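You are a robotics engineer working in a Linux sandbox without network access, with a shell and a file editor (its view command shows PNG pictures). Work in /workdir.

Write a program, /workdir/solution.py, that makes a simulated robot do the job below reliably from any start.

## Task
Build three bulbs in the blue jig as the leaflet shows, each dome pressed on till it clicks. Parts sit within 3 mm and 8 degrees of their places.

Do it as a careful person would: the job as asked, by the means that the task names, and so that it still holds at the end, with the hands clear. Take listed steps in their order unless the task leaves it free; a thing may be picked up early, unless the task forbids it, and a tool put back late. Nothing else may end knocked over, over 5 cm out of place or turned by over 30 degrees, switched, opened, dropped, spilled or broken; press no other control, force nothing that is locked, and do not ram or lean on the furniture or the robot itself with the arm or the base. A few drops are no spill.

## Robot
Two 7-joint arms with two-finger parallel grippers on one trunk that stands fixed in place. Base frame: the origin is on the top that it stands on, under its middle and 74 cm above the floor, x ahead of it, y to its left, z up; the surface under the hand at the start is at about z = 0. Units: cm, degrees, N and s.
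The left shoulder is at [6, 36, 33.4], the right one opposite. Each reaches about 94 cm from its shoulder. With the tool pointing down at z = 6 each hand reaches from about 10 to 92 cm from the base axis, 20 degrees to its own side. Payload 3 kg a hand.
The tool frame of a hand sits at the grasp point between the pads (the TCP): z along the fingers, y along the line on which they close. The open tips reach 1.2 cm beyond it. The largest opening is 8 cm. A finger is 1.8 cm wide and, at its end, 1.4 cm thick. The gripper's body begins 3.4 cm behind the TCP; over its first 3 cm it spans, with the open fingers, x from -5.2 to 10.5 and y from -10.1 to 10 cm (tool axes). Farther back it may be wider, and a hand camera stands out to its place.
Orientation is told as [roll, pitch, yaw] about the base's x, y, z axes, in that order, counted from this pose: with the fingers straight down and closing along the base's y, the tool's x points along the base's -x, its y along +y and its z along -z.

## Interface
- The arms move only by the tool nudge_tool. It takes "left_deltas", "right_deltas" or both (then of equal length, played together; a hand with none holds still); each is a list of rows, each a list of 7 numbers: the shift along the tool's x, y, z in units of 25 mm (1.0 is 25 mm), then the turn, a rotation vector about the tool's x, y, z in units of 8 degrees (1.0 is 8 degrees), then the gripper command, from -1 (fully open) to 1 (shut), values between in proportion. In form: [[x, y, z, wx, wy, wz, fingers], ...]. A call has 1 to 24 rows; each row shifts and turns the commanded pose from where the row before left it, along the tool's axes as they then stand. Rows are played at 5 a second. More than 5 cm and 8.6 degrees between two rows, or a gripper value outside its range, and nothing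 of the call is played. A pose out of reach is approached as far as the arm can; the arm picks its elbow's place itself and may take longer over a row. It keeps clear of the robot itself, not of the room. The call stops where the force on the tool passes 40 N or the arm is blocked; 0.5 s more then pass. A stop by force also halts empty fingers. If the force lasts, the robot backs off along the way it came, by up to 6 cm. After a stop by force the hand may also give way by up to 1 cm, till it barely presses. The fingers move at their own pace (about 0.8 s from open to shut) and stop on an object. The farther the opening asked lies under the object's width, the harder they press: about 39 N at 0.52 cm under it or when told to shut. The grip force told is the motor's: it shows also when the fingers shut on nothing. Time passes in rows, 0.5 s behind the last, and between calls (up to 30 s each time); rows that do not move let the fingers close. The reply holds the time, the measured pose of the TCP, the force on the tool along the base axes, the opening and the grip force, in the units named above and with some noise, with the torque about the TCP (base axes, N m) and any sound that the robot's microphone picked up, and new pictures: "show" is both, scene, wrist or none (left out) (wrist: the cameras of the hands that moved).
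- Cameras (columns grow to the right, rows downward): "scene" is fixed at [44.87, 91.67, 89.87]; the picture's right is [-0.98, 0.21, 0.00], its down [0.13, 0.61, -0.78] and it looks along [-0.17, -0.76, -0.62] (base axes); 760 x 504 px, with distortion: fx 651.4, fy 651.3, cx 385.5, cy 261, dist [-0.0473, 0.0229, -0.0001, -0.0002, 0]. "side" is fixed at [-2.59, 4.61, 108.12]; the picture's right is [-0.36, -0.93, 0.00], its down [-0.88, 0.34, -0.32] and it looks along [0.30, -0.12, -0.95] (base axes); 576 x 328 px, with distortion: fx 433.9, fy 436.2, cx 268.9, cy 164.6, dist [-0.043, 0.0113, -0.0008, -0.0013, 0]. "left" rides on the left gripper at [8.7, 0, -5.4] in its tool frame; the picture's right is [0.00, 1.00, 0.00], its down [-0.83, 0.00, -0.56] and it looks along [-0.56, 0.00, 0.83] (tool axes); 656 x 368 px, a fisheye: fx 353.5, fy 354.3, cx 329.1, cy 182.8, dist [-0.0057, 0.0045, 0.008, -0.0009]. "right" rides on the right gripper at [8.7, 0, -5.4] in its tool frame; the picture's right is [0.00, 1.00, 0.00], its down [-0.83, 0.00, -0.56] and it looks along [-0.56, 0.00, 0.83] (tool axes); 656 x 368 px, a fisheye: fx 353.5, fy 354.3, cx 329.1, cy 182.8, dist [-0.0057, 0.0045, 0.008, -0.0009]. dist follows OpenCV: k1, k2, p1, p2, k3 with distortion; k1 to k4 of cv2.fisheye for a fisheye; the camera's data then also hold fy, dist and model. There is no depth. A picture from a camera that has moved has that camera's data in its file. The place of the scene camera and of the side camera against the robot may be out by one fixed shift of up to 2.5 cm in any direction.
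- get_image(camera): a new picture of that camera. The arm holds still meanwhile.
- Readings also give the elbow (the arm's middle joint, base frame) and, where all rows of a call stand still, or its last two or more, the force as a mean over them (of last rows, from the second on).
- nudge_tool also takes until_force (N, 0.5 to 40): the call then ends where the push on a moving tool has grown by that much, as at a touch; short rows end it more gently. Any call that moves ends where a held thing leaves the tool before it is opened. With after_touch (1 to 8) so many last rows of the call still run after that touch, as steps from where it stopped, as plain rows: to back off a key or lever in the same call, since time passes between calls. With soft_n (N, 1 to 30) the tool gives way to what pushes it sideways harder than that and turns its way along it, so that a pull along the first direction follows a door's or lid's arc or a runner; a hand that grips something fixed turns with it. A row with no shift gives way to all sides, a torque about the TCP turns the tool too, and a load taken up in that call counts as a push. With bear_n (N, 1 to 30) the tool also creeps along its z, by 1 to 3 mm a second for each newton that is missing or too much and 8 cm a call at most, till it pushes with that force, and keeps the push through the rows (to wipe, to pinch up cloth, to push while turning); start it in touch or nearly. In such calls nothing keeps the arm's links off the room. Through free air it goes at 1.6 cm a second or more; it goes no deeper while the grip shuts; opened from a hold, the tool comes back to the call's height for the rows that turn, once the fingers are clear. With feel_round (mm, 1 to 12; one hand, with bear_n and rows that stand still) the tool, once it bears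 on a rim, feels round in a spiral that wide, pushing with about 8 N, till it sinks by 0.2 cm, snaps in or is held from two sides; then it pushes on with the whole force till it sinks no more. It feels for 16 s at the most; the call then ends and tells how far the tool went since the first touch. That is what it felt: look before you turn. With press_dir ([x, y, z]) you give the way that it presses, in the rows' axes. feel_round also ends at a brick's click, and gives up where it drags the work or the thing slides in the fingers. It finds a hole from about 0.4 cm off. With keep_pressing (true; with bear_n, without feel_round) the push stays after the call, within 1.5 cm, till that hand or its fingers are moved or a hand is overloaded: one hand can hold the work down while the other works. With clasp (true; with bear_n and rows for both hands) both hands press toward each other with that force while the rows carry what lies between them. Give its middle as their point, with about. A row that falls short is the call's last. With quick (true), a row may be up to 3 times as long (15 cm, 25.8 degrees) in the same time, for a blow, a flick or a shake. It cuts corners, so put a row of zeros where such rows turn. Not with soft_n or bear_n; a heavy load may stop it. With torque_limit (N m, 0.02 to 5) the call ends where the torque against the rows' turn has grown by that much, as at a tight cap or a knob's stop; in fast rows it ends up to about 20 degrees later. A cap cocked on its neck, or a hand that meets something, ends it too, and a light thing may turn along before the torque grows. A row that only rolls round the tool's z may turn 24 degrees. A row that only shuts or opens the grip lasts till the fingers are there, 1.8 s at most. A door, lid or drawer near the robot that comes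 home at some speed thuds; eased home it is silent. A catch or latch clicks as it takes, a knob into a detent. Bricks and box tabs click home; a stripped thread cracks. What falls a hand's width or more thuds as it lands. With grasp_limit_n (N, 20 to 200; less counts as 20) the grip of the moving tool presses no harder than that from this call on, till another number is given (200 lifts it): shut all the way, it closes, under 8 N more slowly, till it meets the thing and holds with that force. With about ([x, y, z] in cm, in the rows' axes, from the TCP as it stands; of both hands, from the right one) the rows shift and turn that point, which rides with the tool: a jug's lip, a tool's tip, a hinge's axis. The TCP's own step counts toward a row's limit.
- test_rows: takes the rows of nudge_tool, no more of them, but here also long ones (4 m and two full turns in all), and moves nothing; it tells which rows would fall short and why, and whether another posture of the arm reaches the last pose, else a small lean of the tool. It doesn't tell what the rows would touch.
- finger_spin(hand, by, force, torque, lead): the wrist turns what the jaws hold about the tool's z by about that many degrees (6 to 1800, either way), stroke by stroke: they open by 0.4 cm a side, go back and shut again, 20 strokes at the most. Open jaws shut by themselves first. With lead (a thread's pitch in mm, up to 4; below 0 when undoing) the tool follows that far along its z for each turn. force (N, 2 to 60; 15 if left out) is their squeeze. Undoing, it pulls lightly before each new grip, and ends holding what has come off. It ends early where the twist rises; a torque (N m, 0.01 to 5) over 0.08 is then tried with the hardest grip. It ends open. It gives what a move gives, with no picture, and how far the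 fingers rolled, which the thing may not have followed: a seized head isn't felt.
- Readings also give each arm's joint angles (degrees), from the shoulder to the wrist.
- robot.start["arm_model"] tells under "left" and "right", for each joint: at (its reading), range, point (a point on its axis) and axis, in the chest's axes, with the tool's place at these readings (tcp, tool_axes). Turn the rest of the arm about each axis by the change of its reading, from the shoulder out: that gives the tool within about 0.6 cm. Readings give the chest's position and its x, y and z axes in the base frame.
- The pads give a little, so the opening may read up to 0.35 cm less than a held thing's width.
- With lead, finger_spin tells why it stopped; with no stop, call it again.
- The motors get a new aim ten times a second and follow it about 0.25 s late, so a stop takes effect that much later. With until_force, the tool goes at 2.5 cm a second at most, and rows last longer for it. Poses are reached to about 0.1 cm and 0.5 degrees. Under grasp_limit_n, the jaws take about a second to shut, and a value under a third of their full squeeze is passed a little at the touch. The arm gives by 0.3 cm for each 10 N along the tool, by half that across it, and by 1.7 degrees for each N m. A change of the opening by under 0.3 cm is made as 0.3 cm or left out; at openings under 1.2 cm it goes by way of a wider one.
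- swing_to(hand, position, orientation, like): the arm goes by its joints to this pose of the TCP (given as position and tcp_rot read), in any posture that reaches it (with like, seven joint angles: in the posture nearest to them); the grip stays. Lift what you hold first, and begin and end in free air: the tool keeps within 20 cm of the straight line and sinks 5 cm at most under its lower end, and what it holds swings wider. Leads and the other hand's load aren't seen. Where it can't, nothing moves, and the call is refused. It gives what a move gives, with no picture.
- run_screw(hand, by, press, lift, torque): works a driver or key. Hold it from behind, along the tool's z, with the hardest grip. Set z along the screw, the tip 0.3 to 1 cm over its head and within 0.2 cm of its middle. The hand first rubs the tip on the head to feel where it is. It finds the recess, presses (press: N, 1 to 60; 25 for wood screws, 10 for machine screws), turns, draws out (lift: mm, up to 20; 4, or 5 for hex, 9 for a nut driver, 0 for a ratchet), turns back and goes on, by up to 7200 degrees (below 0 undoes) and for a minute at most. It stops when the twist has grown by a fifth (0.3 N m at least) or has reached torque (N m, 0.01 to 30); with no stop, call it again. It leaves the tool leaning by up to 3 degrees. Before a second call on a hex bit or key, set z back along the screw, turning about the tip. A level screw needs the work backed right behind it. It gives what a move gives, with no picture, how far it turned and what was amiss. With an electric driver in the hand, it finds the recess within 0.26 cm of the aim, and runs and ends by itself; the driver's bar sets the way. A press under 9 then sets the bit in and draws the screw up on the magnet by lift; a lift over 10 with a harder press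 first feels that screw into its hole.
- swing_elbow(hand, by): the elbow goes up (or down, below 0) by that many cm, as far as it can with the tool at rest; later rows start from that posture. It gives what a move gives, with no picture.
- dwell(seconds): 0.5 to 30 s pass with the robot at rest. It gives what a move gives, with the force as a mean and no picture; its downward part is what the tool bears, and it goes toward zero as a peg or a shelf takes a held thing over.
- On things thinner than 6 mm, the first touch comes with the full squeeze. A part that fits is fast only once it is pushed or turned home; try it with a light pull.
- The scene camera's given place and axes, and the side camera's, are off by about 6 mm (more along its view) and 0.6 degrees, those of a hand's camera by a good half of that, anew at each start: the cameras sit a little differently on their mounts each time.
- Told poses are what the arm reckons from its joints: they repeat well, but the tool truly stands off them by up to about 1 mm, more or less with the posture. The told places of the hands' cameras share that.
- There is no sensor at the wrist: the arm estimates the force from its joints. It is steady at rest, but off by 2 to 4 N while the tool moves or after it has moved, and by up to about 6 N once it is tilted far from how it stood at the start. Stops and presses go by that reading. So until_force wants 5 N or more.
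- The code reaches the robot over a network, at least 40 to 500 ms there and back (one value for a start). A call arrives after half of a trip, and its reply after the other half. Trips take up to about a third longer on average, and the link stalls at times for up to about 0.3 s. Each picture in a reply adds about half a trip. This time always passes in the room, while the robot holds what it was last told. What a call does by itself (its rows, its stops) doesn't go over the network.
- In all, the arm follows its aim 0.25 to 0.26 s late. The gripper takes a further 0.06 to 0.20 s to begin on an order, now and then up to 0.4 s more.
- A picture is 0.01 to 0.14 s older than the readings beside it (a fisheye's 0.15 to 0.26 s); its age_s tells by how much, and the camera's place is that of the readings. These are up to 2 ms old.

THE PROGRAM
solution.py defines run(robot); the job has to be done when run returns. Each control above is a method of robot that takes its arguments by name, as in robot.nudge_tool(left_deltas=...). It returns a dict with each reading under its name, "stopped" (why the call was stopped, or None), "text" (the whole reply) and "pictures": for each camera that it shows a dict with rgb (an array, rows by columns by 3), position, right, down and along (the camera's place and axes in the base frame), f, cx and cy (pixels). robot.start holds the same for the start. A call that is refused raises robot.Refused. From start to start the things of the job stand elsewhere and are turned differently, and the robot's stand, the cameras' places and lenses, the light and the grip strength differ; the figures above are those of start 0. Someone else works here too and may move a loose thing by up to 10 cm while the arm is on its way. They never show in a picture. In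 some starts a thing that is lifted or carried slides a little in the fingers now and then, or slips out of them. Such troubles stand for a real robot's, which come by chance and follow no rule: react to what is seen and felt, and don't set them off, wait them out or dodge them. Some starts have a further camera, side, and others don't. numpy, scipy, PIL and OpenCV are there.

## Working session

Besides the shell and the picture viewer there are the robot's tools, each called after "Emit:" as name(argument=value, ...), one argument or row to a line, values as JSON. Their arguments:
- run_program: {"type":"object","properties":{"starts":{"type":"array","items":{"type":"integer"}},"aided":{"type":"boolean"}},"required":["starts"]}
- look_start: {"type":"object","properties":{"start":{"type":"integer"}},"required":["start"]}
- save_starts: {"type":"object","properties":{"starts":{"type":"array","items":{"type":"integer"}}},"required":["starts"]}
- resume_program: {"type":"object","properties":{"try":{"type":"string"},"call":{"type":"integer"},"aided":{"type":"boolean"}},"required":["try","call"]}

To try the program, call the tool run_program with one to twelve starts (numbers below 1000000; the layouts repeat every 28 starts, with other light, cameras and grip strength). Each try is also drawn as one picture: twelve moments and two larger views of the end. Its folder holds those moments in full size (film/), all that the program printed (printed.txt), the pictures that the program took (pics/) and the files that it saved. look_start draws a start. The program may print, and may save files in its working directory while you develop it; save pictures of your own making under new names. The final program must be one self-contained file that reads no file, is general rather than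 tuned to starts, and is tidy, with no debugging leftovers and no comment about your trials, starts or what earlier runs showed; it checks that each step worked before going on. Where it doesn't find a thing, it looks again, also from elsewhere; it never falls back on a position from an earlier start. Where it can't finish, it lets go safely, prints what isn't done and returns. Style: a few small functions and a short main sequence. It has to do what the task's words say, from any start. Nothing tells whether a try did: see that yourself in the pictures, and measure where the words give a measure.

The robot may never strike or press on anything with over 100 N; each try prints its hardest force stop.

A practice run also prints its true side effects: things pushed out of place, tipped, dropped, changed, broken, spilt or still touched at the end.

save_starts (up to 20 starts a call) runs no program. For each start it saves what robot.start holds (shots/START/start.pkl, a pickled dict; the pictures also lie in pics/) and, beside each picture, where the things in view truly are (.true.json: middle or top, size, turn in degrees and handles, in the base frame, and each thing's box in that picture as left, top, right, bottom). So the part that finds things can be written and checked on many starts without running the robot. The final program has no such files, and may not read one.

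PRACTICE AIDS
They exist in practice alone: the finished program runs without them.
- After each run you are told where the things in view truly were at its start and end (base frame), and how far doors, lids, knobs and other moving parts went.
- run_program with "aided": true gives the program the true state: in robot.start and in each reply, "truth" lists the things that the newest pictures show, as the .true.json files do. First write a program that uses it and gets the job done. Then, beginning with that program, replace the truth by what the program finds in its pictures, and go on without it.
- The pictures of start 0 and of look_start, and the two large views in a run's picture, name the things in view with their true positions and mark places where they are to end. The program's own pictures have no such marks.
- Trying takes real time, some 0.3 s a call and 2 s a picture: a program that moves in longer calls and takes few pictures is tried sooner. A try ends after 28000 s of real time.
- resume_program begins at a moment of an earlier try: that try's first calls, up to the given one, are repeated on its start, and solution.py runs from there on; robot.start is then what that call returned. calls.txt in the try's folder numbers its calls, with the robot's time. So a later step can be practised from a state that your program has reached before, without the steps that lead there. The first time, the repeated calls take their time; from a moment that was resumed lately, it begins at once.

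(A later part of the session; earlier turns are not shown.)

```bash
cd /workdir && cat src/55_shapes.py src/60_find.py
```

```text
# ---------------------------------------------------------------- what the things look like

PITCH = 8.8             # between the jig's sockets
JIG_TOP = 1.15

BODY_PROFILE = np.array([(0, 2.4), (1.18, 2.4), (2.85, 5.7), (2.85, 6.8), (0, 6.8)])
PLATE_PROFILE = np.array([(0, 0), (2.53, 0), (2.53, 0.15), (0, 0.15)])
KNOB_PROFILE = np.array([(0, 0.15), (0.6, 0.15), (0.6, 1.4), (0, 1.4)])
DOME_PROFILE = np.array([(0, 0), (2.55, 0)] + [(2.95 * np.cos(a), 1.15 + 2.95 * np.sin(a))
                                               for a in np.radians(np.linspace(-12, 90, 18))])


def body_edges(eye):
    outline = lathe_outline(BODY_PROFILE, eye)
    return np.concatenate([outline, hoop(2.68, 6.8, 1, eye, 36)]) if eye[2] > 9.5 else outline


def plate_edges(eye):
    disc = lathe_outline(PLATE_PROFILE, eye)
    if eye[2] < 0:
        return disc
    return np.concatenate([disc[passes(disc, eye, 1.4) > 0.7], lathe_outline(KNOB_PROFILE, eye, 24) * [[1], [-1]]])


def dome_edges(eye):
    return lathe_outline(DOME_PROFILE, eye)


def jig_outline(eye):
    """The long sides of the jig's plate, and its ends beside the clamps; blue counts as bright."""
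    edges = []
    for side in (1, -1):
        z = JIG_TOP if eye[1] * side < 2.97 else 0.0
        edges.append(line([-12.45, side * 2.97, z], [12.45, side * 2.97, z], -side * Y, eye, 40))
        z = JIG_TOP if eye[0] * side < 12.45 else 0.0
        edges += [line([side * 12.45, y * 1.5, z], [side * 12.45, y * 2.9, z], -side * X, eye, 4) for y in (1, -1)]
    edges = np.concatenate(edges)
    return edges[np.min([passes(edges, eye, z, i * PITCH * X) for i in (-1, 0, 1) for z in (2, 3.1)], 0) > 2]


def jig_rings(eye):
    """The near outer and the far inner edges of the sockets' lit tops."""
    edges = []
    for centre in np.outer([-1, 0, 1], PITCH * X):
        out = circle(1.0, 0.0, 40)
        toward, unslotted = out @ unit((eye - centre) * [1, 1, 0]), np.abs(out[:, 1]) > 0.4
        edges += [hoop(1.8, 3.1, -1, eye, 40, centre)[unslotted & (toward > 0.3)],
                  hoop(1.13, 2.88, 1, eye, 40, centre)[unslotted & (toward < -0.3)]]
    return np.concatenate(edges)


def driver_blocks(eye):
    """The driver's convex pieces from back to front, each with how green and how yellow it is."""
    board = [(grid([-0.8, 0.8], [-0.45, -0.29], [0, 3]), (1, 0))]
    coil = [(grid([-0.73, 0.73], [-0.29, 0.45], [0.1, 1.2]), (0, 1))]
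    caps = [(np.vstack([circle(0.37, z, 12) + [x, 0.08, 0] for z in (1.7, 2.95)]), (0.3, 0)) for x in (-0.4, 0.4)]
    pieces = coil + caps if eye[2] > 1.5 else caps + coil
    return board + pieces if eye[1] > -0.29 else pieces + board


class Kind:
    """A kind of part. Its frame has its origin in the middle of its foot and z up along its axis."""

    def __init__(self, name, edges, middle, height, width, grip, seat, solids, balls, rests):
        self.name, self.edges, self.solids, self.balls = name, edges, solids, np.vstack(balls)
        self.middle, self.height = middle * Z, height
        self.width = width          # between the fingers
        self.grip = grip            # how far above its foot the fingertips end
        self.seat = seat            # how far above the top its foot is in a finished bulb
        self.rests = rests          # the poses in which it can lie on a level top, each with the yaws that differ


def lying(axis, angle, pivot, height, roll=0):
    """A part's pose when it is tipped over about the point at pivot on its axis, which comes to lie at height."""
    return pose(height * Z, turn(axis, angle) @ turn(Z, roll)) @ pose(-pivot * Z)


BODY = Kind('body', body_edges, 5.0, 6.8, 5.7, 5.15, 1.2,
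            lambda T: [drum(T, 1.4, (0, 2.8)), drum(T, 2.1, (2.8, 4.2)), drum(T, 2.85, (4.2, 6.8))],
            [[0, 0, 1.2, 1.2], [0, 0, 3.4, 1.6], balls_of(circle(1.9, 5.85, 10), 0.95)],
            [(pose(), [0]), (lying(Y, 72.5, 5.0, 2.5), range(0, 360, 20))])
DRIVER = Kind('driver', None, 1.5, 3.0, 0.9, 2.5, 4.0,
              lambda T: [box(T, (-0.8, 0.8), (-0.45, 0.45), (0, 3))],
              [balls_of(grid([-0.4, 0.4], [0], [0.45, 1.5, 2.55]), 0.45)],
              [(T, range(0, 360, 15)) for T in [pose()] + [lying(Y, 90, 1.5, height, roll) for roll, height in (
                  (0, 0.8), (90, 0.45), (180, 0.8), (270, 0.45))]])
PLATE = Kind('plate', plate_edges, 0.15, 1.4, 1.2, 0.4, 7.1,
             lambda T: [drum(T, 2.55, (0, 0.15)), drum(T, 0.6, (0, 1.4))],
             [balls_of(circle(2.2, 0.35, 16), 0.35), [0, 0, 0.7, 0.7]],
             [(pose(), [0])])
DOME = Kind('dome', dome_edges, 1.15, 4.1, 5.9, 0.35, 7.35,
            lambda T: [drum(T, 2.95, (0, 2.7)), drum(T, 2.5, (2.7, 4.1))],
            [balls_of(circle(1.8, 1.15, 10), 1.15), [0, 0, 2.1, 2.0]],
            [(pose(), [0])])
KINDS = [BODY, DRIVER, PLATE, DOME]


class Part:
    def __init__(self, kind, T, match=1.0, distance=0.0):
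        self.kind, self.T = kind, T
        self.match, self.distance = match, distance     # how well it fitted its picture, and from how far
        self.aligned = kind is not BODY                 # whether its turn about its axis is known, if that matters

    def update(self, new):
        """Takes over a new sighting. A round part that has kept its place has also kept its turn."""
        if (self.kind is new.kind is not DRIVER and self.upright and new.upright
                and np.linalg.norm(new.middle - self.middle) < 0.6):
            new.T, new.aligned = pose(new.T[:3, 3], self.T[:3, :3]), self.aligned
        vars(self).update(vars(new))

    @property
    def middle(self):
        return apply(self.T, self.kind.middle)

    @property
    def upright(self):
        return tilt_of(self.T) < 20

    @property
    def solids(self):
        return self.kind.solids(self.T)

    @property
    def hull(self):
        balls = carried(self.T, self.kind.balls)
        return (balls[:, None, :3] + balls[:, None, 3:] * unit(grid(*[[-1, 0, 1]] * 3))).reshape(-1, 3)
# ---------------------------------------------------------------- finding things

MAP_X, MAP_Y = np.arange(-10, 80, 0.5), np.arange(-120, 110, 0.5)


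def ramp(image, low, high):
    return np.clip((image - low) / (high - low), 0, 1).astype(np.float32)


def whiteness(view):
    return ramp(view.grey, 105, 135) * ramp(np.abs(view.blue), 0.08, 0.05)


def mosaic(views, feature, z):
    """A map of the feature on the level z, NaN where no picture shows it."""
    cells = grid(MAP_X, MAP_Y, [z]).reshape(len(MAP_X), len(MAP_Y), 3)
    total, weight = 0.0, 0.0
    for view in views:
        pixels = view.project(cells)
        steep = view.shows(pixels) * (np.maximum(unit(view.eye - cells)[..., 2] - 0.45, 0)) ** 2
        total, weight = total + steep * sample(feature(view), pixels), weight + steep
    return np.where(weight > 0, total / np.maximum(weight, 1e-9), np.nan)


def find_oblong(inside, around, half, yaws, allowed=True, open_back=False):
    """The pose of the oblong that best has the one map within it and the other round it, and its score up to 1."""
    n = int(2 * np.hypot(*half)) + 6
    cells = grid(*[np.arange(-n, n + 1) / 2] * 2, [0]).reshape(2 * n + 1, -1, 3)
    best = -np.inf, None
    for yaw in yaws:
        local = cells @ turn(Z, yaw)
        out = (np.abs(local[..., :2]) - half).max(-1)
        kernels = ramp(out, 0.25, -0.25), ramp(out, -0.25, 0.25) * (out < 2) * (not open_back or local[..., 1] < 0)
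        score = allowed * sum(cv2.filter2D(np.nan_to_num(values, nan=0.3).astype(np.float32), -1, kernel / kernel.sum())
                              for values, kernel in zip((inside, around), kernels)) - 1
        i, j = np.unravel_index(score.argmax(), score.shape)
        if score[i, j] > best[0]:
            best = score[i, j], pose([MAP_X[i], MAP_Y[j], 0], turn(Z, yaw))
    return best[::-1]


def stood(rest, kind, point, yaw, floor):
    """The pose of a part that rests on the floor with its middle over the point."""
    T = pose([0, 0, floor], turn(Z, yaw)) @ rest
    return shifted(T, (point - apply(T, kind.middle)) * [1, 1, 0])


def on_sight(view, pixel, rest, kind, floor):
    """Where the middle of a resting part is when it is seen at the pixel, and the height of what it rests on."""
    height = apply(rest, kind.middle)[2]
    z = floor(view.on_level(pixel, height + 0.3))
    return view.on_level(pixel, height + z), z


def guess_white_parts(view, pixel, floor):
    """The likeliest pose near the pixel for each way in which a white part can rest, the best first."""
    patch, pixels, to_patch = view.patch(view.grey, view.on_level(pixel, 2.0), 17, 8)
    slopes = np.stack([cv2.Sobel(patch, cv2.CV_32F, *order) / 8 for order in ((1, 0), (0, 1))], -1)
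    strength = np.linalg.norm(slopes, axis=-1)
    agreement = [ramp(unit(slopes) @ direction[:2], 0.8, 0.95) * ramp(strength, 2, 10) for direction in circle(1, 0, 16)]
    agreement = np.stack([np.where(view.shows(pixels), cv2.dilate(a, np.ones((3, 3))), 0.35) for a in agreement])
    n = len(patch)
    shifts = grid(*[range(-24, 25, 2)] * 2).astype(int)
    guesses = []
    for kind in (BODY, PLATE, DOME):
        for rest, yaws in kind.rests:
            point, z = on_sight(view, pixel, rest, kind, floor)
            tries = []
            for yaw in yaws:
                T = stood(rest, kind, point, yaw, z)
                edges = kind.edges(apply(inv(T), view.eye))[::2]
                spots, beside = (to_patch(apply(T, edges[:, 0] + d * edges[:, 1])) for d in (0, 0.05))
                x, y = np.clip(spots.round().astype(int)[:, None] + shifts, 0, n - 1).T
                scores = agreement[np.round(yaw_of((beside - spots).T) / 22.5).astype(int) % 16, y, x].mean(1)
                tries.append((scores.max(), yaw, pixels[tuple(n // 2 + shifts[scores.argmax(), ::-1])]))
            score, yaw, where = max(tries, key=lambda t: t[0])
            point, z = on_sight(view, where, rest, kind, floor)
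            guesses.append((score, kind, stood(rest, kind, point, yaw, z)))
    return sorted(guesses, key=lambda guess: -guess[0])


def fit_white_part(view, kind, T, lift=0.05, tilt=0.01):
    """The part as it fits the picture near T, or None."""
    upright = tilt_of(T) < 20
    spread = [1, 1, lift, tilt, tilt, 0.01] if upright else [1, 1, max(lift, 0.1), max(tilt, 1), max(tilt, 1), 15]
    far = view.scale(T[:3, 3]) * 0.45
    T, match, shown = fit_pose(view, kind.edges, T, spread, (max(far, 3), max(far / 2, 2.5), 2), pivot=kind.middle[2])
    part = Part(kind, T, match * min(shown + 0.2, 1), np.linalg.norm(T[:3, 3] - view.eye))
    return part if shown > 0.5 and match > 0.5 else None


def find_white_parts(view, allowed, floor):
    """Explains the white in the picture by parts, the largest patch first."""
    left = whiteness(view) * allowed
    scale = view.f[0] / view.eye[2]
    parts = []
    for _ in range(20):
        density = cv2.blur(left, (int(2 * scale),) * 2)
        if density.max() < 0.06:
            break
        pixel = np.array(cv2.minMaxLoc(density)[3], float)
        guesses = guess_white_parts(view, pixel, floor)
        fits = [fit_white_part(view, kind, T) for score, kind, T in guesses if score > max(0.4, guesses[0][0] - 0.2)]
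        fits = [p for p in fits if p and looks_right(view, p)
                and all(np.linalg.norm(p.middle - other.middle) > 3.5 for other in parts)]
        if fits:
            parts.append(max(fits, key=lambda p: p.match))
            outline = cv2.convexHull(view.project(parts[-1].hull).round().astype(np.int32))
            cv2.fillConvexPoly(left, outline, 0)
            cv2.polylines(left, [outline], True, 0, int(0.8 * scale))
        cv2.circle(left, pixel.astype(int), int((1 if fits else 2) * scale), 0, -1)
    return parts


def looks_right(view, part):
    """A dome is white all over, a plate has a dark knob, and a standing body is darker inside than on its rim."""
    def grey(radius, z, share=50):
        return np.percentile(sample(view.grey, view.project(apply(part.T, circle(radius, z, 24)))), share)

    if part.kind is DOME:
        return min(grey(0.4, 1.15), grey(1.3, 1.15), grey(2, 1.15)) > 105
    if part.kind is PLATE:
        return grey(2.2, 0.15) > max(105, 1.2 * grey(0.3, 1.0))
    if part.upright:
        return grey(2.77, 6.8) > 1.05 * grey(1.8, 6.8)
    return part.match > 0.65 and min(grey(0.8, 3, 20), grey(1.3, 4, 20), grey(1.8, 5, 50)) > 95


def pocket_turn(view, T):
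    """How far the pocket in a body at T is turned from its x axis, and how clearly it shows."""
    def frame(grow):
        long, short = 0.95 + grow, 0.6 + grow
        return np.vstack([grid(np.linspace(-0.8, 0.8, 12), [-short, short], [3.7]),
                          grid([-long, long], np.linspace(-0.45, 0.45, 7), [3.7])])

    yaws = np.arange(-90, 90, 2.0)
    shifts = grid(*[np.linspace(-0.18, 0.18, 7)] * 2, [0])
    points = np.einsum('yij,gnj->ygni', turn(Z, yaws), np.array([frame(grow) for grow in (0, -0.2, 0.2)]))
    grey = sample(np.log(view.grey), view.project(apply(T, points[:, None] + shifts[:, None, None])))
    ridge = np.clip(grey[:, :, 0] - grey[:, :, 1:].mean(2), -0.1, 0.15).mean(-1).max(1)
    best = ridge.argmax()
    return yaws[best], ridge[best] - ridge[np.abs(wrap(yaws - yaws[best], 180)) > 25].max()


def match_driver(view, poses, reach, fineness):
    """Draws the driver at each pose and slides it over the picture: the best score, pose and pixel of its middle."""
    point = apply(poses[0], DRIVER.middle)
    colours = np.dstack([ramp(view.green, 0, 0.14), ramp(view.yellow, 0.02, 0.24)])
    patch, pixels, to_patch = view.patch(colours, point, 4.4 + 2 * reach, fineness)
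    shown = view.shows(pixels).astype(np.float32)
    patch *= shown[..., None]
    rim = int(reach * fineness)
    n = len(patch) - 2 * rim
    blur = 0.9 * fineness / view.scale(point) + 0.3
    best = 0.0, None, None
    for T in poses:
        drawing = np.zeros((3 * n, 3 * n, 2), np.float32)
        for corners, colour in driver_blocks(apply(inv(T), view.eye)):
            outline = cv2.convexHull(np.round((3 * (to_patch(apply(T, corners)) - rim) + 1) * 16).astype(np.int32))
            cv2.fillConvexPoly(drawing, outline, colour, shift=4)
        drawing = cv2.GaussianBlur(cv2.resize(drawing, (n, n), interpolation=cv2.INTER_AREA), (0, 0), blur)
        near = cv2.dilate(ramp(drawing.max(2), 0.05, 0.1), np.ones((int(fineness) | 1,) * 2))
        size = (cv2.matchTemplate(shown, (drawing ** 2).sum(2), cv2.TM_CCORR)
                * cv2.matchTemplate((patch ** 2).sum(2), near, cv2.TM_CCORR))
        scores = cv2.matchTemplate(patch, drawing, cv2.TM_CCORR) / np.sqrt(np.maximum(size, 1))
        scores = cv2.resize(scores, None, fx=5, fy=5, interpolation=cv2.INTER_CUBIC)
        _, score, _, spot = cv2.minMaxLoc(scores)
        if score > best[0]:
            shift = ((np.array(spot) - 2) / 5 - rim) * view.scale(point) / fineness
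            best = score, T, view.project(apply(T, DRIVER.middle)) + shift
    return best


def fit_driver(view, T, turns=range(-12, 13, 3)):
    """The driver as it fits the picture near T, on the same level."""
    for yaws in (turns, (-2, -1, 0, 1, 2)):
        centre = pose(apply(T, DRIVER.middle))
        poses = [centre @ pose(rotation=turn(Z, yaw)) @ inv(centre) @ T for yaw in yaws]
        match, T, pixel = match_driver(view, poses, 0.6, min(2 * view.scale(centre[:3, 3]), 22))
        if T is None:
            return None
        T = shifted(T, view.on_level(pixel, centre[2, 3]) - centre[:3, 3])
    return Part(DRIVER, T, match, np.linalg.norm(T[:3, 3] - view.eye))


def find_drivers(view, allowed, floor):
    """Explains the green and yellow in the picture by drivers."""
    left = np.maximum(ramp(view.green, 0.025, 0.06), ramp(view.yellow, 0.08, 0.16) * ramp(view.red, 0.2, 0.14)) * allowed
    scale = view.f[0] / view.eye[2]
    parts = []
    for _ in range(8):
        density = cv2.GaussianBlur(left, (0, 0), 0.6 * scale)
        if density.max() < 0.05:
            break
        pixel = np.array(cv2.minMaxLoc(density)[3], float)
        fits = []
        for rest, yaws in DRIVER.rests:
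            point, z = on_sight(view, pixel, rest, DRIVER, floor)
            match, T, where = match_driver(view, [stood(rest, DRIVER, point, yaw, z) for yaw in yaws], 1.3, 9)
            if T is not None:
                point, z = on_sight(view, where, rest, DRIVER, floor)
                fits.append((match, stood(rest, DRIVER, point, yaw_of((T @ inv(rest))[:3, 0]), z)))
        fits = [fit_driver(view, T) for match, T in fits if match > max(fit[0] for fit in fits) - 0.06]
        part = max(filter(None, fits), key=lambda p: p.match, default=None)
        if part and part.match > 0.8 and all(np.linalg.norm(part.middle - other.middle) > 1 for other in parts):
            parts.append(part)
            outline = cv2.convexHull(view.project(part.hull).round().astype(np.int32))
            cv2.fillConvexPoly(left, outline, 0)
            cv2.polylines(left, [outline], True, 0, int(0.6 * scale))
        cv2.circle(left, pixel.astype(int), int(scale), 0, -1)
    return parts


def jig_sights(view):
    return [(view, 400 * view.blue, jig_outline), (view, view.rgb[..., 2], jig_rings)]


def fit_jig(view, T, spread, reaches):
    to_camera = inv(view.T) @ T
    x, match, shown = fit_edges(jig_sights(view), lambda x: [to_camera @ twist(x)] * 2, spread, reaches)
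    return T @ twist(x), match * (shown > 0.3)


def fit_mount(views, jig):
    """How the camera really sits against its told place and where the jig is, from pictures of it."""
    for view in views:
        view.T = view.told
        seen, _ = fit_jig(view, jig, [1, 1, 0.4, 0.5, 0.5, 2], (16, 10, 6, 4, 3, 2))
        view.T = jig @ inv(seen) @ view.told
    offsets = [inv(view.T) @ jig for view in views]

    def places(x):
        return [inv(view.told @ twist(x[:6])) @ jig @ twist(x[6:]) for view in views]

    spread = np.array([0.4] * 3 + [0.4] * 3 + [1, 1, 0.05, 0.05, 0.05, 2])
    corners = grid([-10, 10], [-3, 3], [1.5])
    start = least_squares(lambda x: np.r_[np.ravel([apply(a, corners) - apply(b, corners) for a, b in zip(
        places(x), offsets)]) / 0.1, x / spread], np.zeros(12)).x
    x, match, _ = fit_edges([sight for view in views for sight in jig_sights(view)],
                            lambda x: np.repeat(places(start + x), 2, 0), spread, (4, 3, 2))
    x += start
    return twist(x[:6]), jig @ twist(x[6:]), match
```

```bash
cd /workdir && cat src/65_bench.py src/70_plan.py src/75_look.py
```

```text
# ---------------------------------------------------------------- what is known of the bench

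REACH_ALONG = 58        # the job's things lie within this distance to either side of the jig
TRAY_HALF = np.array([11.4, 7.15])
CELLS = grid(MAP_X, MAP_Y, [1.5]).reshape(len(MAP_X), len(MAP_Y), 3)


def bare(view):
    return ramp(np.abs(view.grey - 80), 45, 25) * ramp(np.abs(view.blue), 0.08, 0.04)


class Bench:
    def __init__(self):
        self.jig = self.tray = None
        self.fixed = [level(13), box(pose(), (43, 80), (-200, 200), (0, 27.5))]     # till more has been seen
        self.screens = []           # corners of things that hide the top
        self.parts = []             # the loose ones
        self.bulbs = [[], [], []]   # the parts that sit in each socket
        self.seen = np.zeros(CELLS.shape[:2], bool)

    def find_jig(self, views):
        blue = mosaic(views, lambda view: ramp(view.blue, 0.08, 0.16), JIG_TOP)
        jig, score = find_oblong(blue, mosaic(views, bare, 0.5), (12.45, 2.97), range(-180, 0, 5))
        if score > 0.62:
            self.jig = jig
            self.fixed = [level(LOOSE_HEIGHT), self.fixed[1], *self.surroundings()]

    def surroundings(self):
        """Room for whatever stands beyond the job's own stretch of the bench."""
        spans = self.jig[1, 3] + np.array([(-200, -REACH_ALONG - 6), (REACH_ALONG + 6, 200)])
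        return [box(pose(), x, y, (0, height)) for y in spans for x, height in (((15, 48), 13), ((48, 80), 27.5))]

    def find_fixtures(self, views):
        near = np.abs(CELLS[..., 1] - self.jig[1, 3]) < REACH_ALONG - 15
        self.fixed = [*self.surroundings(), box(self.jig, (-14.6, 14.6), (-3, 3), (0, 1.5))]
        self.fixed += [drum(self.jig @ pose(i * PITCH * X), 1.8, (0, 3.1)) for i in (-1, 0, 1)]

        white = mosaic(views, whiteness, 0.3)
        foot, score = find_oblong(white, 1 - white, (21, 1.2), np.arange(-120, -60, 1.5), near, open_back=True)
        if score > 0.6:
            board = foot @ pose(-1.2 * Y, turn(X, -36))
            self.fixed += [box(board, (-21.7, 21.7), (-0.5, 9), (0, 33.2)), box(foot, (-21.7, 21.7), (6, 21), (0, 10))]
            self.screens.append(np.vstack([apply(board, grid([-22, 22], [-0.3], [0, 33])),
                                           apply(foot, grid([-22, 22], [21], [0]))]))
        else:
            self.fixed.append(box(pose(), (48, 80), (-200, 200), (0, 27.5)))

        dark = mosaic(views, lambda view: ramp(view.grey, 95, 45) * ramp(np.abs(view.blue), 0.08, 0.04), 0.6)
        tray, score = find_oblong(dark, (1 - dark) * mosaic(views, bare, 0.6), TRAY_HALF, range(-180, 0, 3), near)
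        self.tray = tray if score > 0.12 else None

        red = mosaic(views, lambda view: ramp(view.red, 0.15, 0.25), 3) > 0.5
        labels, count = ndimage.label(ndimage.binary_opening(red & (np.abs(CELLS[..., 0] - 25) < 25), iterations=3))
        for i in range(count):
            centre, size, angle = cv2.minAreaRect(CELLS[labels == i + 1, :2].astype(np.float32))
            self.fixed.append(box(pose([*centre, 0], turn(Z, angle)), *np.outer(np.add(size, 1.5), [-0.5, 0.5]), (0, 3.1)))

    def on_tray(self, point):
        return self.tray is not None and (np.abs(apply(inv(self.tray), point)[:2]) < TRAY_HALF).all()

    def floor(self, point):
        if (np.abs(apply(inv(self.jig), point)[:2]) < [12.45, 2.97]).all():
            return JIG_TOP
        return 0.6 * self.on_tray(point)

    def within(self, points):
        return (np.abs(points[..., 0] - 26) < 31) & (np.abs(points[..., 1] - self.jig[1, 3]) < REACH_ALONG)

    def solids(self, without=()):
        """All that stands on the top. To a hand that takes a part from it, the tray is only its plate."""
        solids = [WALL, *MAST, *self.fixed]
        if self.tray is not None:
            height = 0.6 if any(self.on_tray(part.middle) for part in without) else 2.4
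            solids.append(box(self.tray, *np.outer(TRAY_HALF + 0.2, [-1, 1]), (0, height)))
        return solids + [s for part in sum(self.bulbs, self.parts) if part not in without for s in part.solids]

    def seat(self, kind, socket):
        """Where a part belongs. The driver's board is toward the robot, and all else goes by the body."""
        if self.bulbs[socket]:
            return self.bulbs[socket][0].T @ pose((kind.seat - BODY.seat) * Z)
        return self.jig @ pose([(socket - 1) * PITCH, 0, kind.seat])

    def open_sockets(self, kind):
        return [i for i, bulb in enumerate(self.bulbs) if len(bulb) == KINDS.index(kind)]

    def loose(self, kind):
        return [part for part in self.parts if part.kind is kind]

    def missing(self, kind):
        return sum(len(bulb) <= KINDS.index(kind) for bulb in self.bulbs) - len(self.loose(kind))

    def notice(self, view):
        """Brings the list of loose parts up to date with a picture."""
        for corners in self.screens + [part.hull for bulb in self.bulbs for part in bulb]:
            view.hide(corners)
        rows, columns = view.grey.shape
        ground = view.on_level(grid(range(rows), range(columns))[:, ::-1].reshape(rows, columns, 2), 2.0)
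        allowed = self.within(ground) & (view.hidden == 0) & (unit(view.eye - ground)[..., 2] > 0.64)
        found = find_white_parts(view, allowed, self.floor) + find_drivers(view, allowed, self.floor)
        found = [part for part in found if view.shows(view.project(part.hull)).mean() > 0.75]
        for part in found:
            view.hide(part.hull)

        def plain(points):
            round_them = view.shows(view.project(points[..., None, :] + circle(2.5, 0, 8))).all(-1)
            return round_them & (unit(view.eye - points)[..., 2] > 0.75)

        self.seen |= plain(CELLS) & (np.linalg.norm(view.eye - CELLS, axis=-1) < 52)
        for old in list(self.parts):
            room = 1.5 if old.kind is DRIVER else 3.5
            new = min((p for p in found if (p.kind is DRIVER) == (old.kind is DRIVER)),
                      key=lambda p: np.linalg.norm(p.middle - old.middle), default=None)
            if new and np.linalg.norm(new.middle - old.middle) < room:
                found.remove(new)
                if new.distance < max(old.distance, 30):
                    old.update(new)
            elif plain(old.middle) and np.linalg.norm(old.middle - view.eye) < max(old.distance, 35):
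                self.parts.remove(old)
        self.parts += found
# ---------------------------------------------------------------- planning how a part is carried

class Grasp:
    """A way to hold a part: the tool's pose in the part's frame."""

    def __init__(self, kind, tool):
        self.kind, self.tool = kind, tool
        self.width = kind.width + 0.7 * abs(tool[0, 1]) * (kind is DRIVER)
        self.opening = min(self.width + 2.1, 8.0)
        self.load = carried(inv(tool), kind.balls)


class Plan:
    """An arm, a part and a grasp, the part's goal (in a socket or on the top) and the postures above both ends."""

    def __init__(self, cost, arm, part, grasp, goal, socket, pick, place):
        self.cost, self.arm, self.part, self.grasp = cost, arm, part, grasp
        self.goal, self.socket, self.pick, self.place = goal, socket, pick, place


def grasps(part, floor, leans=(0,), across=False):
    """The grasps whose fingers close level and point downward. A driver is held by its faces unless across."""
    kind = part.kind
    step = 15 if part.upright and kind is not DRIVER else 90 if across else 180
    for angle, lean in grid(range(0, 360, step), leans):
        R = pointing(angle, lean)
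        tcp = kind.grip * Z - 1.2 * (R[:, 2] if kind is DRIVER else -Z)
        T = part.T @ pose(tcp, R)
        if abs(T[2, 1]) < 0.2 and T[2, 2] < -0.45:
            short = floor + (0.35 if kind is PLATE else 0.15) - lowest(carried(T, finger_balls(0)))
            yield Grasp(kind, inv(part.T) @ shifted(T, max(short, 0) * Z))


def above(T, *needs):
    """T raised till each of the sets of balls, given in the tool's frame, is over its height."""
    return shifted(T, max(height - lowest(carried(T, balls)) for balls, height in needs) * Z)


def above_part(T):
    return above(T, (hand_balls(8), LOOSE_HEIGHT + TRAVEL_MARGIN))


def above_goal(T, kind, goal, load):
    under = goal[2, 3] + (0 if goal[2, 3] < 1 else 4.0 if kind is DRIVER else 1.9 if kind is BODY else 1.1)
    return above(T, (hand_balls(8), goal[2, 3] + kind.height + 0.7), (load, under + 1.7))


def room_on_way(T, top, hand, solids, load=np.zeros((0, 4))):
    """The least gap to the solids on the way straight up from T to top."""
    way = np.array([between(T, top, share) for share in np.linspace(0, 1, 5)])
    over_top = lowest(carried(T, hand[:len(PALM)])) - 0.1
    return min(clearance(carried(way, np.vstack([hand, load])), solids, 2.0).min(), over_top)


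def visit(arm, T, top, hand, solids, load=np.zeros((0, 4))):
    """The posture at top from which the tool can go straight down to T, and its cost."""
    room = room_on_way(T, top, hand, solids, load)
    if room < 0.35:
        return None, np.inf
    q, cost = arm.posture([top, T], hand, solids)
    return q, cost + 1.5 * max(1.5 - room, 0)


def pick_posture(arm, bench, part, grasp):
    T = part.T @ grasp.tool
    return visit(arm, T, above_part(T), hand_balls(grasp.opening), bench.solids([part]))


def place_posture(arm, bench, part, grasp, goal, socket):
    T = goal @ grasp.tool
    solids = bench.solids([part] + ([] if socket is None else bench.bulbs[socket]))
    load = grasp.load[carried(T, grasp.load)[:, 2] > (0 if socket is None else 5.5)]
    return visit(arm, T, above_goal(T, part.kind, goal, grasp.load), hand_balls(min(grasp.width + 1.4, 8)), solids, load)


def unhandiness(arm, T):
    """A quick guess at what a pose costs."""
    out = T[:3, 3] - arm.base
    return (abs(wrap(yaw_of(-T[:3, 0]) - yaw_of(out))) / 120 + abs(np.hypot(*out[:2]) - 52) / 25
            + np.degrees(np.arccos(-T[2, 2])) / 60)


def best_plan(bench, part, options, enough=4, accept=lambda goal: True):
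    """The cheapest of the first few options (arm, grasp, goal, socket, extra cost) that can be carried out."""
    def guess(option):
        arm, grasp, goal, _, extra = option
        return extra + unhandiness(arm, part.T @ grasp.tool) + unhandiness(arm, goal @ grasp.tool)

    picks, places, plans = {}, {}, []
    for arm, grasp, goal, socket, extra in sorted(options, key=guess):
        if (arm, grasp) not in picks:
            picks[arm, grasp] = pick_posture(arm, bench, part, grasp)
        pick, pick_cost = picks[arm, grasp]
        if pick is None:
            continue
        key = arm, tuple((goal @ grasp.tool).round(2).flat)
        if key not in places:
            places[key] = place_posture(arm, bench, part, grasp, goal, socket)
        place, place_cost = places[key]
        if place is not None and accept(goal):
            plans.append(Plan(pick_cost + place_cost + extra, arm, part, grasp, goal, socket, pick, place))
            if sum(max(6 / max(plan.cost, 3), 0.3) for plan in plans) >= 2 * enough:
                break
    return min(plans, key=lambda plan: plan.cost, default=None)


def plan_fitting(arms, bench, part, sockets, enough=4):
    """A plan that takes the part straight to one of the sockets."""
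    if not part.upright:
        return None
    turns = [0] if part.kind is DRIVER else [0, 180] if part.kind is BODY else range(0, 360, 30)
    held = list(grasps(part, bench.floor(part.middle)))
    return best_plan(bench, part, [
        (arm, grasp, bench.seat(part.kind, socket) @ pose(rotation=turn(Z, angle)), socket, 0)
        for arm in arms for grasp in held for socket in sockets for angle in turns], enough)


def free_spots(arms, bench, part, count=10):
    """Places on the bare top with room round them, each with its cost."""
    spots = grid(np.arange(12, 47, 2), bench.jig[1, 3] + np.arange(-50, 51, 2), [0])
    solids = bench.solids([part]) + [drum(pose(arm.base), 14, (0, 20)) for arm in arms]
    solids.append(box(bench.jig, (-14, 14), (-5, 5), (0, 11)))
    room = clearance(np.stack([balls_of(spots + z * Z, 0) for z in (1, 6)], 1), solids, 10.0)
    off_reach = np.min([np.abs(np.linalg.norm(spots - arm.base, axis=1) - 52) for arm in arms], 0)
    cost = (10 - room) / 2 + off_reach / 20 + np.linalg.norm(spots - part.middle, axis=1) / 40
    cost[room < 4.5] = np.inf
    for _ in range(count):
        best = cost.argmin()
        if np.isfinite(cost[best]):
            yield spots[best], cost[best]
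        cost[np.linalg.norm(spots - spots[best], axis=1) < 7] = np.inf


def all_grasps(bench, part):
    leans = (0, 20, -20, 35, -35, 46, 55) if part.upright else (25, 35, 45, 53, 61, -25, -35, -45, -53, -61)
    return list(grasps(part, bench.floor(part.middle), leans, across=True))


def plan_shifting(arms, bench, part, sockets):
    """A plan that stands the part on a free spot from which it can be taken to one of the sockets."""
    picks = []
    for arm in arms:
        ranked = sorted(all_grasps(bench, part), key=lambda grasp: unhandiness(arm, part.T @ grasp.tool))
        possible = (grasp for grasp in ranked if pick_posture(arm, bench, part, grasp)[0] is not None)
        picks += [(arm, grasp) for grasp in islice(possible, 6)]
    verdicts = {}

    def fits_from(goal):
        key = tuple((goal if part.kind is DRIVER else goal[:3, 3]).round(1).flat)
        if key not in verdicts:
            there = copy(bench)
            there.parts = [other for other in bench.parts if other is not part]
            verdicts[key] = not sockets or plan_fitting(arms, there, Part(part.kind, goal), sockets, 0) is not None
        return verdicts[key]

    spots = list(free_spots(arms, bench, part))
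    return best_plan(bench, part, [(arm, grasp, pose(spot, turn(Z, angle)), None, cost) for arm, grasp in picks
                                   for spot, cost in spots for angle in range(0, 360, 30)], accept=fits_from)
# ---------------------------------------------------------------- looking round

def go(arm, bench, q, T):
    arm.other.park(bench.solids())
    arm.travel(q, bench.solids(), T)


def from_above(swivel, tilt, R):
    return abs(swivel) / 120 + tilt / 12


def look_at(arms, bench, point, distance, dislike=from_above):
    """A picture of the point by the arm that can take it best, or None."""
    point = np.array(point, float)
    options = [(*arm.viewpoint(point, distance, bench.solids(), dislike), arm) for arm in arms]
    for _, q, T, arm in sorted(options, key=lambda option: option[0] + option[3].parked):
        if q is not None:
            try:
                go(arm, bench, q, T)
            except Stuck:
                continue
            view = arm.look()
            arm.hide_robot(view)
            return view
    return None


def find_jig(arms, bench):
    views = []
    for y, distance in ((-20, 55), (-45, 50), (10, 50), (-20, 42), (40, 50), (-70, 50)):
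        views += filter(None, [look_at(arms, bench, [30, y, 0], distance)])
        bench.find_jig(views)
        if bench.jig is not None:
            return
    raise Stuck('the jig was not found')


def calibrate(arm, bench):
    """Learns from pictures of the jig how the hand's camera sits, and where the jig is. Gives the match."""
    views = []
    for wanted, distance in ((-90, 20), (0, 27), (90, 20)):
        def dislike(swivel, tilt, R):
            return abs(swivel - wanted) / 30 + np.degrees(np.arccos(-R[2, 2])) / 15

        tries = (look_at([arm], bench, apply(bench.jig, 2 * Z), distance + more, dislike) for more in (0, 8, 20))
        views += islice(filter(None, tries), 1)
    views = [view for view in views if view.shows(view.project(apply(bench.jig, grid([-9, 9], [0], [2])))).any()]
    if not views:
        return 0
    mount, jig, match = fit_mount(views, bench.jig)
    if match > 0.6:
        arm.mount, bench.jig = mount, pose(jig[:3, 3] * [1, 1, 0], turn(Z, yaw_of(jig[:3, 0])))
    return match


def survey(arms, bench):
    """Finds the jig, the things round it and the parts."""
    find_jig(arms, bench)
    for arm in sorted(arms, key=lambda arm: -abs(bench.jig[1, 3] - arm.base[1])):
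        calibrate(arm, bench)
    points = [(x, bench.jig[1, 3] + y, 0) for x, y in ((18, -36), (40, -36), (40, 0), (18, 0), (18, 40), (40, 40))]
    views = list(filter(None, (look_at(arms, bench, point, 42) for point in points)))
    bench.find_fixtures(views)
    for view in views:
        bench.notice(view)
    search(arms, bench, KINDS, bench.jig[:3, 3], 36)


def search(arms, bench, kinds, near, distance, dislike=from_above):
    """Looks at what has not been seen, the nearest first, till no part of these kinds is missing."""
    robot = [*MAST[:1], *(drum(pose(arm.base), 9, (0, 9)) for arm in arms)]
    wanted = bench.within(CELLS) & (clearance(balls_of(CELLS.reshape(-1, 3), 0)[:, None], robot + bench.fixed)
                                    > 0).reshape(CELLS.shape[:2])
    remote = np.linalg.norm(CELLS - near, axis=-1)
    for _ in range(14):
        wanted &= ~bench.seen
        need = cv2.GaussianBlur(wanted.astype(np.float32), (0, 0), 7) * wanted
        if need.max() < 0.1 or all(bench.missing(kind) <= 0 for kind in kinds):
            return
        point = CELLS.reshape(-1, 3)[((need > 0.1) * (need + 0.3) / (remote + 15)).argmax()]
        wanted &= np.linalg.norm(CELLS - point, axis=-1) > 7
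        view = look_at(arms, bench, point, distance, dislike)
        if view:
            bench.notice(view)


def search_anew(arms, bench, kind, near):
    """Goes over the whole bench for a part that is missing, and then once more from the side."""
    for distance, slant in ((36, 0), (30, 24)):
        if bench.missing(kind) > 0:
            bench.seen[:] = False
            search(arms, bench, [kind], near, distance, lambda swivel, tilt, R: abs(swivel) / 120 + abs(tilt - slant) / 12)


def inspect(arms, bench, part):
    """Takes a close look at a loose part. Whether it is still there, and known well enough to be picked."""
    def dislike(swivel, tilt, R):
        return abs(swivel) / 120 + (abs(tilt - 24) / 10 if part.kind is DRIVER else tilt / 12 + 3 * (tilt > 20))

    for distance in (21, 26, 33, 42):
        view = look_at(arms, bench, part.middle, distance, dislike)
        if view is None:
            continue
        part.distance = np.inf
        bench.notice(view)
        if part not in bench.parts:
            return False
        if part.kind is BODY and part.upright and np.isfinite(part.distance):
            angle, clarity = pocket_turn(view, part.T)
            part.T, part.aligned = part.T @ pose(rotation=turn(Z, angle)), clarity > 0.015
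        if np.isfinite(part.distance) and (part.aligned or not part.upright):
            return True
    bench.parts.remove(part)
    return False
```

```bash
cd /workdir && cat mk.sh dev/lib.py dev/mock.py dev/log.py dev/e12.py dev/truth.py dev/t_plan.py; ls runs | tail -30
```

```text
#!/bin/bash
cd /workdir; cat src/*.py "$@" > solution.py; python3 -c "import ast;ast.parse(open('solution.py').read())"
import pickle, time, glob, json, sys, os
for _f in sorted(glob.glob('/workdir/src/*.py')): exec(compile(open(_f).read(), _f, 'exec'))
np.set_printoptions(precision=2, suppress=True, linewidth=200)
def loadview(f, off=None):
    d = pickle.load(open(f, 'rb')); v = View(d['pic'], tool=pose(d['p'], d['R'])); v.d = d
    if off is not None: v.T = v.told @ twist(off)
    return v
def draw(view, pts, centre=None, size=200, s=4, gain=1.0, col=None):
    im = np.clip(view.rgb[:, :, ::-1] * gain, 0, 255).astype(np.uint8)
    px = [view.project(p) if p.shape[-1] == 3 else p for p in pts]
    c = np.concatenate([p.reshape(-1, 2) for p in px]).mean(0) if centre is None else view.project(centre)
    w, h = (size, size) if np.isscalar(size) else size
    o = np.round(c - [w / 2, h / 2])
    M = np.array([[s, 0, -o[0] * s], [0, s, -o[1] * s]], float)
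    im = cv2.warpAffine(im, M, (int(w * s), int(h * s)), flags=cv2.INTER_CUBIC)
    cols = [(0, 0, 255), (0, 255, 0), (255, 255, 0), (255, 0, 255), (0, 255, 255), (255, 128, 0)]
    for i, p in enumerate(px):
        for q in p.reshape(-1, 2): cv2.circle(im, tuple(int(a) for a in np.round((q - o) * s * 4)), 4, cols[i % 6], -1, cv2.LINE_AA, 2)
    return im[::-1, ::-1].copy()
def sheet(ims, cols, out='/workdir/dev/m1.png'):
    h = max(i.shape[0] for i in ims); w = max(i.shape[1] for i in ims)
    ims = [cv2.copyMakeBorder(i, 0, h - i.shape[0], 0, w - i.shape[1], 0) for i in ims]
    while len(ims) % cols: ims.append(ims[0] * 0)
    cv2.imwrite(out, np.vstack([np.hstack(ims[i:i + cols]) for i in range(0, len(ims), cols)]))
def mkview(d, off=None):
    v = View(d['pic']); v.tool = pose(d['p'], d['R']); v.d = d
    if off is not None: v.T = v.told @ twist(off)
    if 'w' in d: hide_fingers(v, v.tool, d['w'])
    return v
def loadview(f, off=None): return mkview(pickle.load(open(f, 'rb')), off)
def show_edges(v, shape, T, size=260, s=2.5, gain=1.0, centre=None):
    e = shape(apply(inv(T), v.eye)); P = apply(T, e[:, 0]); ok = v.shows(v.project(P))
    return draw(v, [P[~ok], P[ok]], size=size, s=s, gain=gain, centre=centre)
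def things(d):
    tr=d.get('truth') or []
    return tr['things'] if isinstance(tr,dict) else tr
# kinematic stand-in for the robot
class Mock:
    class Refused(Exception): pass
    def __init__(s, n):
        s.start = pickle.load(open(f'/workdir/shots/{n % 28}/start.pkl', 'rb'))
        s.C = {h: Chain(s.start['arm_model'][h], np.array(s.start['chest position'])) for h in ('left', 'right')}
        s.q = {h: np.array(s.start[h + '_joint angles']) for h in s.C}
        s.w = {h: 8.0 for h in s.C}; s.clock = 0; s.log = []
        s.cam = {h: inv(s.C[h].tool(s.q[h])[0]) @ View(s.start['pictures'][h]).told for h in s.C}
    def reply(s, dt=1):
        s.clock += dt
        r = {'stopped': None, 'clock': s.clock, 'text': '', 'pictures': {}}
        for h in s.C:
            T = s.C[h].tool(s.q[h])[0]
            r.update({h + '_position': T[:3, 3].tolist(), h + '_tcp_rot': Rotation.from_matrix(T[:3, :3] @ DOWN).as_euler('xyz', True).tolist(),
                      h + '_joint angles': s.q[h].tolist(), h + '_width': s.w[h], h + '_ft_force': [0, 0, 0]})
        return r
    def swing_to(s, hand, position, orientation, like):
        T = pose(position, Rotation.from_euler('xyz', orientation, True).as_matrix() @ DOWN)
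        q, ok = s.C[hand].follow(like, T)
        if not ok[0]: raise s.Refused('mock')
        dt = 1.3 + np.abs(q[0] - s.q[hand]).max() / 50
        s.q[hand] = q[0]; s.log.append('swing'); return s.reply(dt)
    def nudge_tool(s, left_deltas=None, right_deltas=None, **kw):
        for h, rows in (('left', left_deltas), ('right', right_deltas)):
            if rows is None: continue
            T = s.C[h].tool(s.q[h])[0]
            for r in rows:
                r = np.array(r); assert np.linalg.norm(r[:3]) <= 2.001 and np.linalg.norm(r[3:6]) * 8 <= 8.6
                T = T @ twist(np.r_[r[:3] * 2.5, r[3:6] * 8]); s.q[h] = s.C[h].follow(s.q[h], T)[0][0]; s.w[h] = 4 - 4 * r[6]
        s.log.append('nudge'); return s.reply(0.6 + 0.2 * len(rows or left_deltas))
    def dwell(s, seconds): return s.reply(seconds)
    def get_image(s, camera):
        r = s.reply(0.1); T = s.C[camera].tool(s.q[camera])[0] @ s.cam[camera]; s.log.append('pic')
        r['pictures'] = {camera: dict(s.start['pictures'][camera], position=T[:3, 3], right=T[:3, 0], down=T[:3, 1], along=T[:3, 2])}
        return r


# ======== dev logging
import pickle, time, traceback, builtins
np.set_printoptions(precision=2, suppress=True, linewidth=220)
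_LOG = open('log.txt', 'w'); _ST = {'clock': 0, 'truth': None, 'n': 0, 'calls': 0, 'tag': []}; _T0 = time.time()
def log(*a): builtins.print('%4d %6.1f' % (_ST['calls'], _ST['clock']), '  ' * len(_ST['tag']), *a, file=_LOG, flush=True)
def fmt(a):
    if isinstance(a, Part): return '<%s %s yaw%.0f tilt%.1f m%.2f d%.0f>' % (a.kind.name, a.T[:3, 3], yaw_of(a.T[:3, 0]), tilt_of(a.T), a.match, a.distance)
    if isinstance(a, Kind): return a.name
    if isinstance(a, Arm): return a.name
    if isinstance(a, Plan): return '<plan %s %s cost%.1f sock%s goal%s g%s>' % (a.arm.name, fmt(a.part), a.cost, a.socket, a.goal[:3, 3], rotvec(a.grasp.tool[:3, :3] @ DOWN).round())
    if isinstance(a, np.ndarray) and a.shape == (4, 4): return 'T%s%s' % (a[:3, 3], rotvec(a[:3, :3] if a[2, 2] > 0 else a[:3, :3] @ DOWN).round(1))
    if isinstance(a, (View, Bench)) or callable(a): return ''
    if isinstance(a, (list, tuple)): return '' if a and isinstance(a[0], (Arm, View)) else '[' + ' '.join(fmt(x) for x in a) + ']'
    if isinstance(a, float): return '%.2f' % a
    return str(a)
def _wrap(name, enter):
    f = globals().get(name)
    if f is None: return
    def g(*a, **k):
        if enter: log(name, *[fmt(x) for x in a])
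        _ST['tag'].append(name); t = time.process_time()
        try: r = f(*a, **k)
        except Stuck as e: log('STUCK', e); raise
        finally: _ST['tag'].pop()
        if r is not None or not enter: log('=' if enter else name + ' =', fmt(r), '(%.1fs)' % (time.process_time() - t) if time.process_time() - t > 3 else '')
        return r
    globals()[name] = g
for _n in 'find_jig calibrate search inspect pick set_down insert press_home check_seat recover lower_in seat_driver'.split(): _wrap(_n, True)
for _n in 'fit_mount pocket_turn choose_plan measure_held measure_seat refit'.split(): _wrap(_n, False)
_call = Arm.call
def _c(self, control, **a):
    _ST['calls'] += 1
    r = _call(self, control, **a); _ST['clock'] = r.get('clock', 0)
    if r.get('stopped') or r.get('heard'): log('!', control, self.name, r.get('stopped'), r.get('heard'), self.tool[:3, 3], 'w', self.width, r.get(self.name + '_ft_force'))
    if control == 'get_image':
        _ST['n'] += 1; tr = r.get('truth'); tr = tr['things'] if isinstance(tr, dict) else tr
        pickle.dump(dict(pic=r['pictures'][self.name], p=self.tool[:3, 3], R=self.tool[:3, :3], arm=self.name, w=self.width, truth=tr, q=self.joints, qo=self.other.joints,
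                         mount=self.mount, tag='/'.join(_ST['tag']), held=self.held and (self.held.kind.name, self.held.T)), open('v%03d.pkl' % _ST['n'], 'wb'))
        note = ''
        if tr and self.held:
            t = min(tr, key=lambda t: np.linalg.norm(np.array(t['centre']) - self.tool[:3, 3]))
            note = 'TRUE %s in tool %s tilt %s yaw %s' % (t['name'], apply(inv(self.tool), t['centre']), t['tilt'], t['yaw'])
        log('pic', _ST['n'], self.name, fmt(self.tool), 'w', self.width, note)
    return r
Arm.call = _c
_run = run
def run(robot):
    try: _run(robot)
    except Exception: log(traceback.format_exc()); raise
    finally: log('real', time.time() - _T0, 'cpu', time.process_time())
_route = Arm.route
def _r2(self, goal, solids):
    try: return _route(self, goal, solids)
    except Stuck: log('NO ROUTE', self.name, self.joints, goal, self.chain.tool(np.array([self.joints, goal]))[:, :3, 3].ravel()); raise
Arm.route = _r2
def run(robot):
    reading=dict(robot.start)
    arms=L,R=Arm(robot,reading,'left'),Arm(robot,reading,'right'); L.other,R.other=R,L
    bench=Bench()
    for a in arms: a.move(shifted(a.tool,max(36-a.tool[2,3],0)*Z))
    for a in arms: a.park(bench.solids())
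    survey(arms,bench)
    for p in bench.parts: log(fmt(p))
    pickle.dump(dict(jig=bench.jig,tray=bench.tray,fixed=bench.fixed,screens=bench.screens,seen=bench.seen,parts=[(p.kind.name,p.T,p.match,p.distance) for p in bench.parts],mounts=[a.mount for a in arms]),open('bench.pkl','wb'))
    print(bench.jig[:2,3],[len(bench.loose(k)) for k in KINDS],len(bench.fixed),bench.tray is not None)
import json,glob,numpy as np
def truth(s):
    out=[]
    for f in sorted(glob.glob(f'/workdir/shots/{s}/pics/*.true.json')):
        for t in json.load(open(f))['things']:
            if not any(o['name']==t['name'] and np.allclose(o['centre'],t['centre'],atol=.05) for o in out): out.append(t)
    return out
exec(open('/workdir/dev/lib.py').read()); exec(open('/workdir/dev/mock.py').read()); exec(open('/workdir/dev/truth.py').read())
NAME={'bulb body':BODY,'bulb driver':DRIVER,'diode plate':PLATE,'opal dome':DOME}
for s in range(28):
    tr=truth(s); print(s,{n:sum(t['name']==n for t in tr) for n in NAME}.values(),[(t['name'][:4],t['centre'][:2],t['yaw']) for t in tr if t['name'] in('leaflet','scrap tray')])
003_start0
004_start0
005_start0
006_start0
007_start0
008_start0
009_start0
010_start28
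010_start34
010_start39
011_start28
011_start34
011_start39
011_start41
011_start45
011_start51
012_start56
012_start57
012_start58
012_start59
012_start60
012_start61
012_start62
012_start63
012_start64
012_start65
012_start66
012_start67
```

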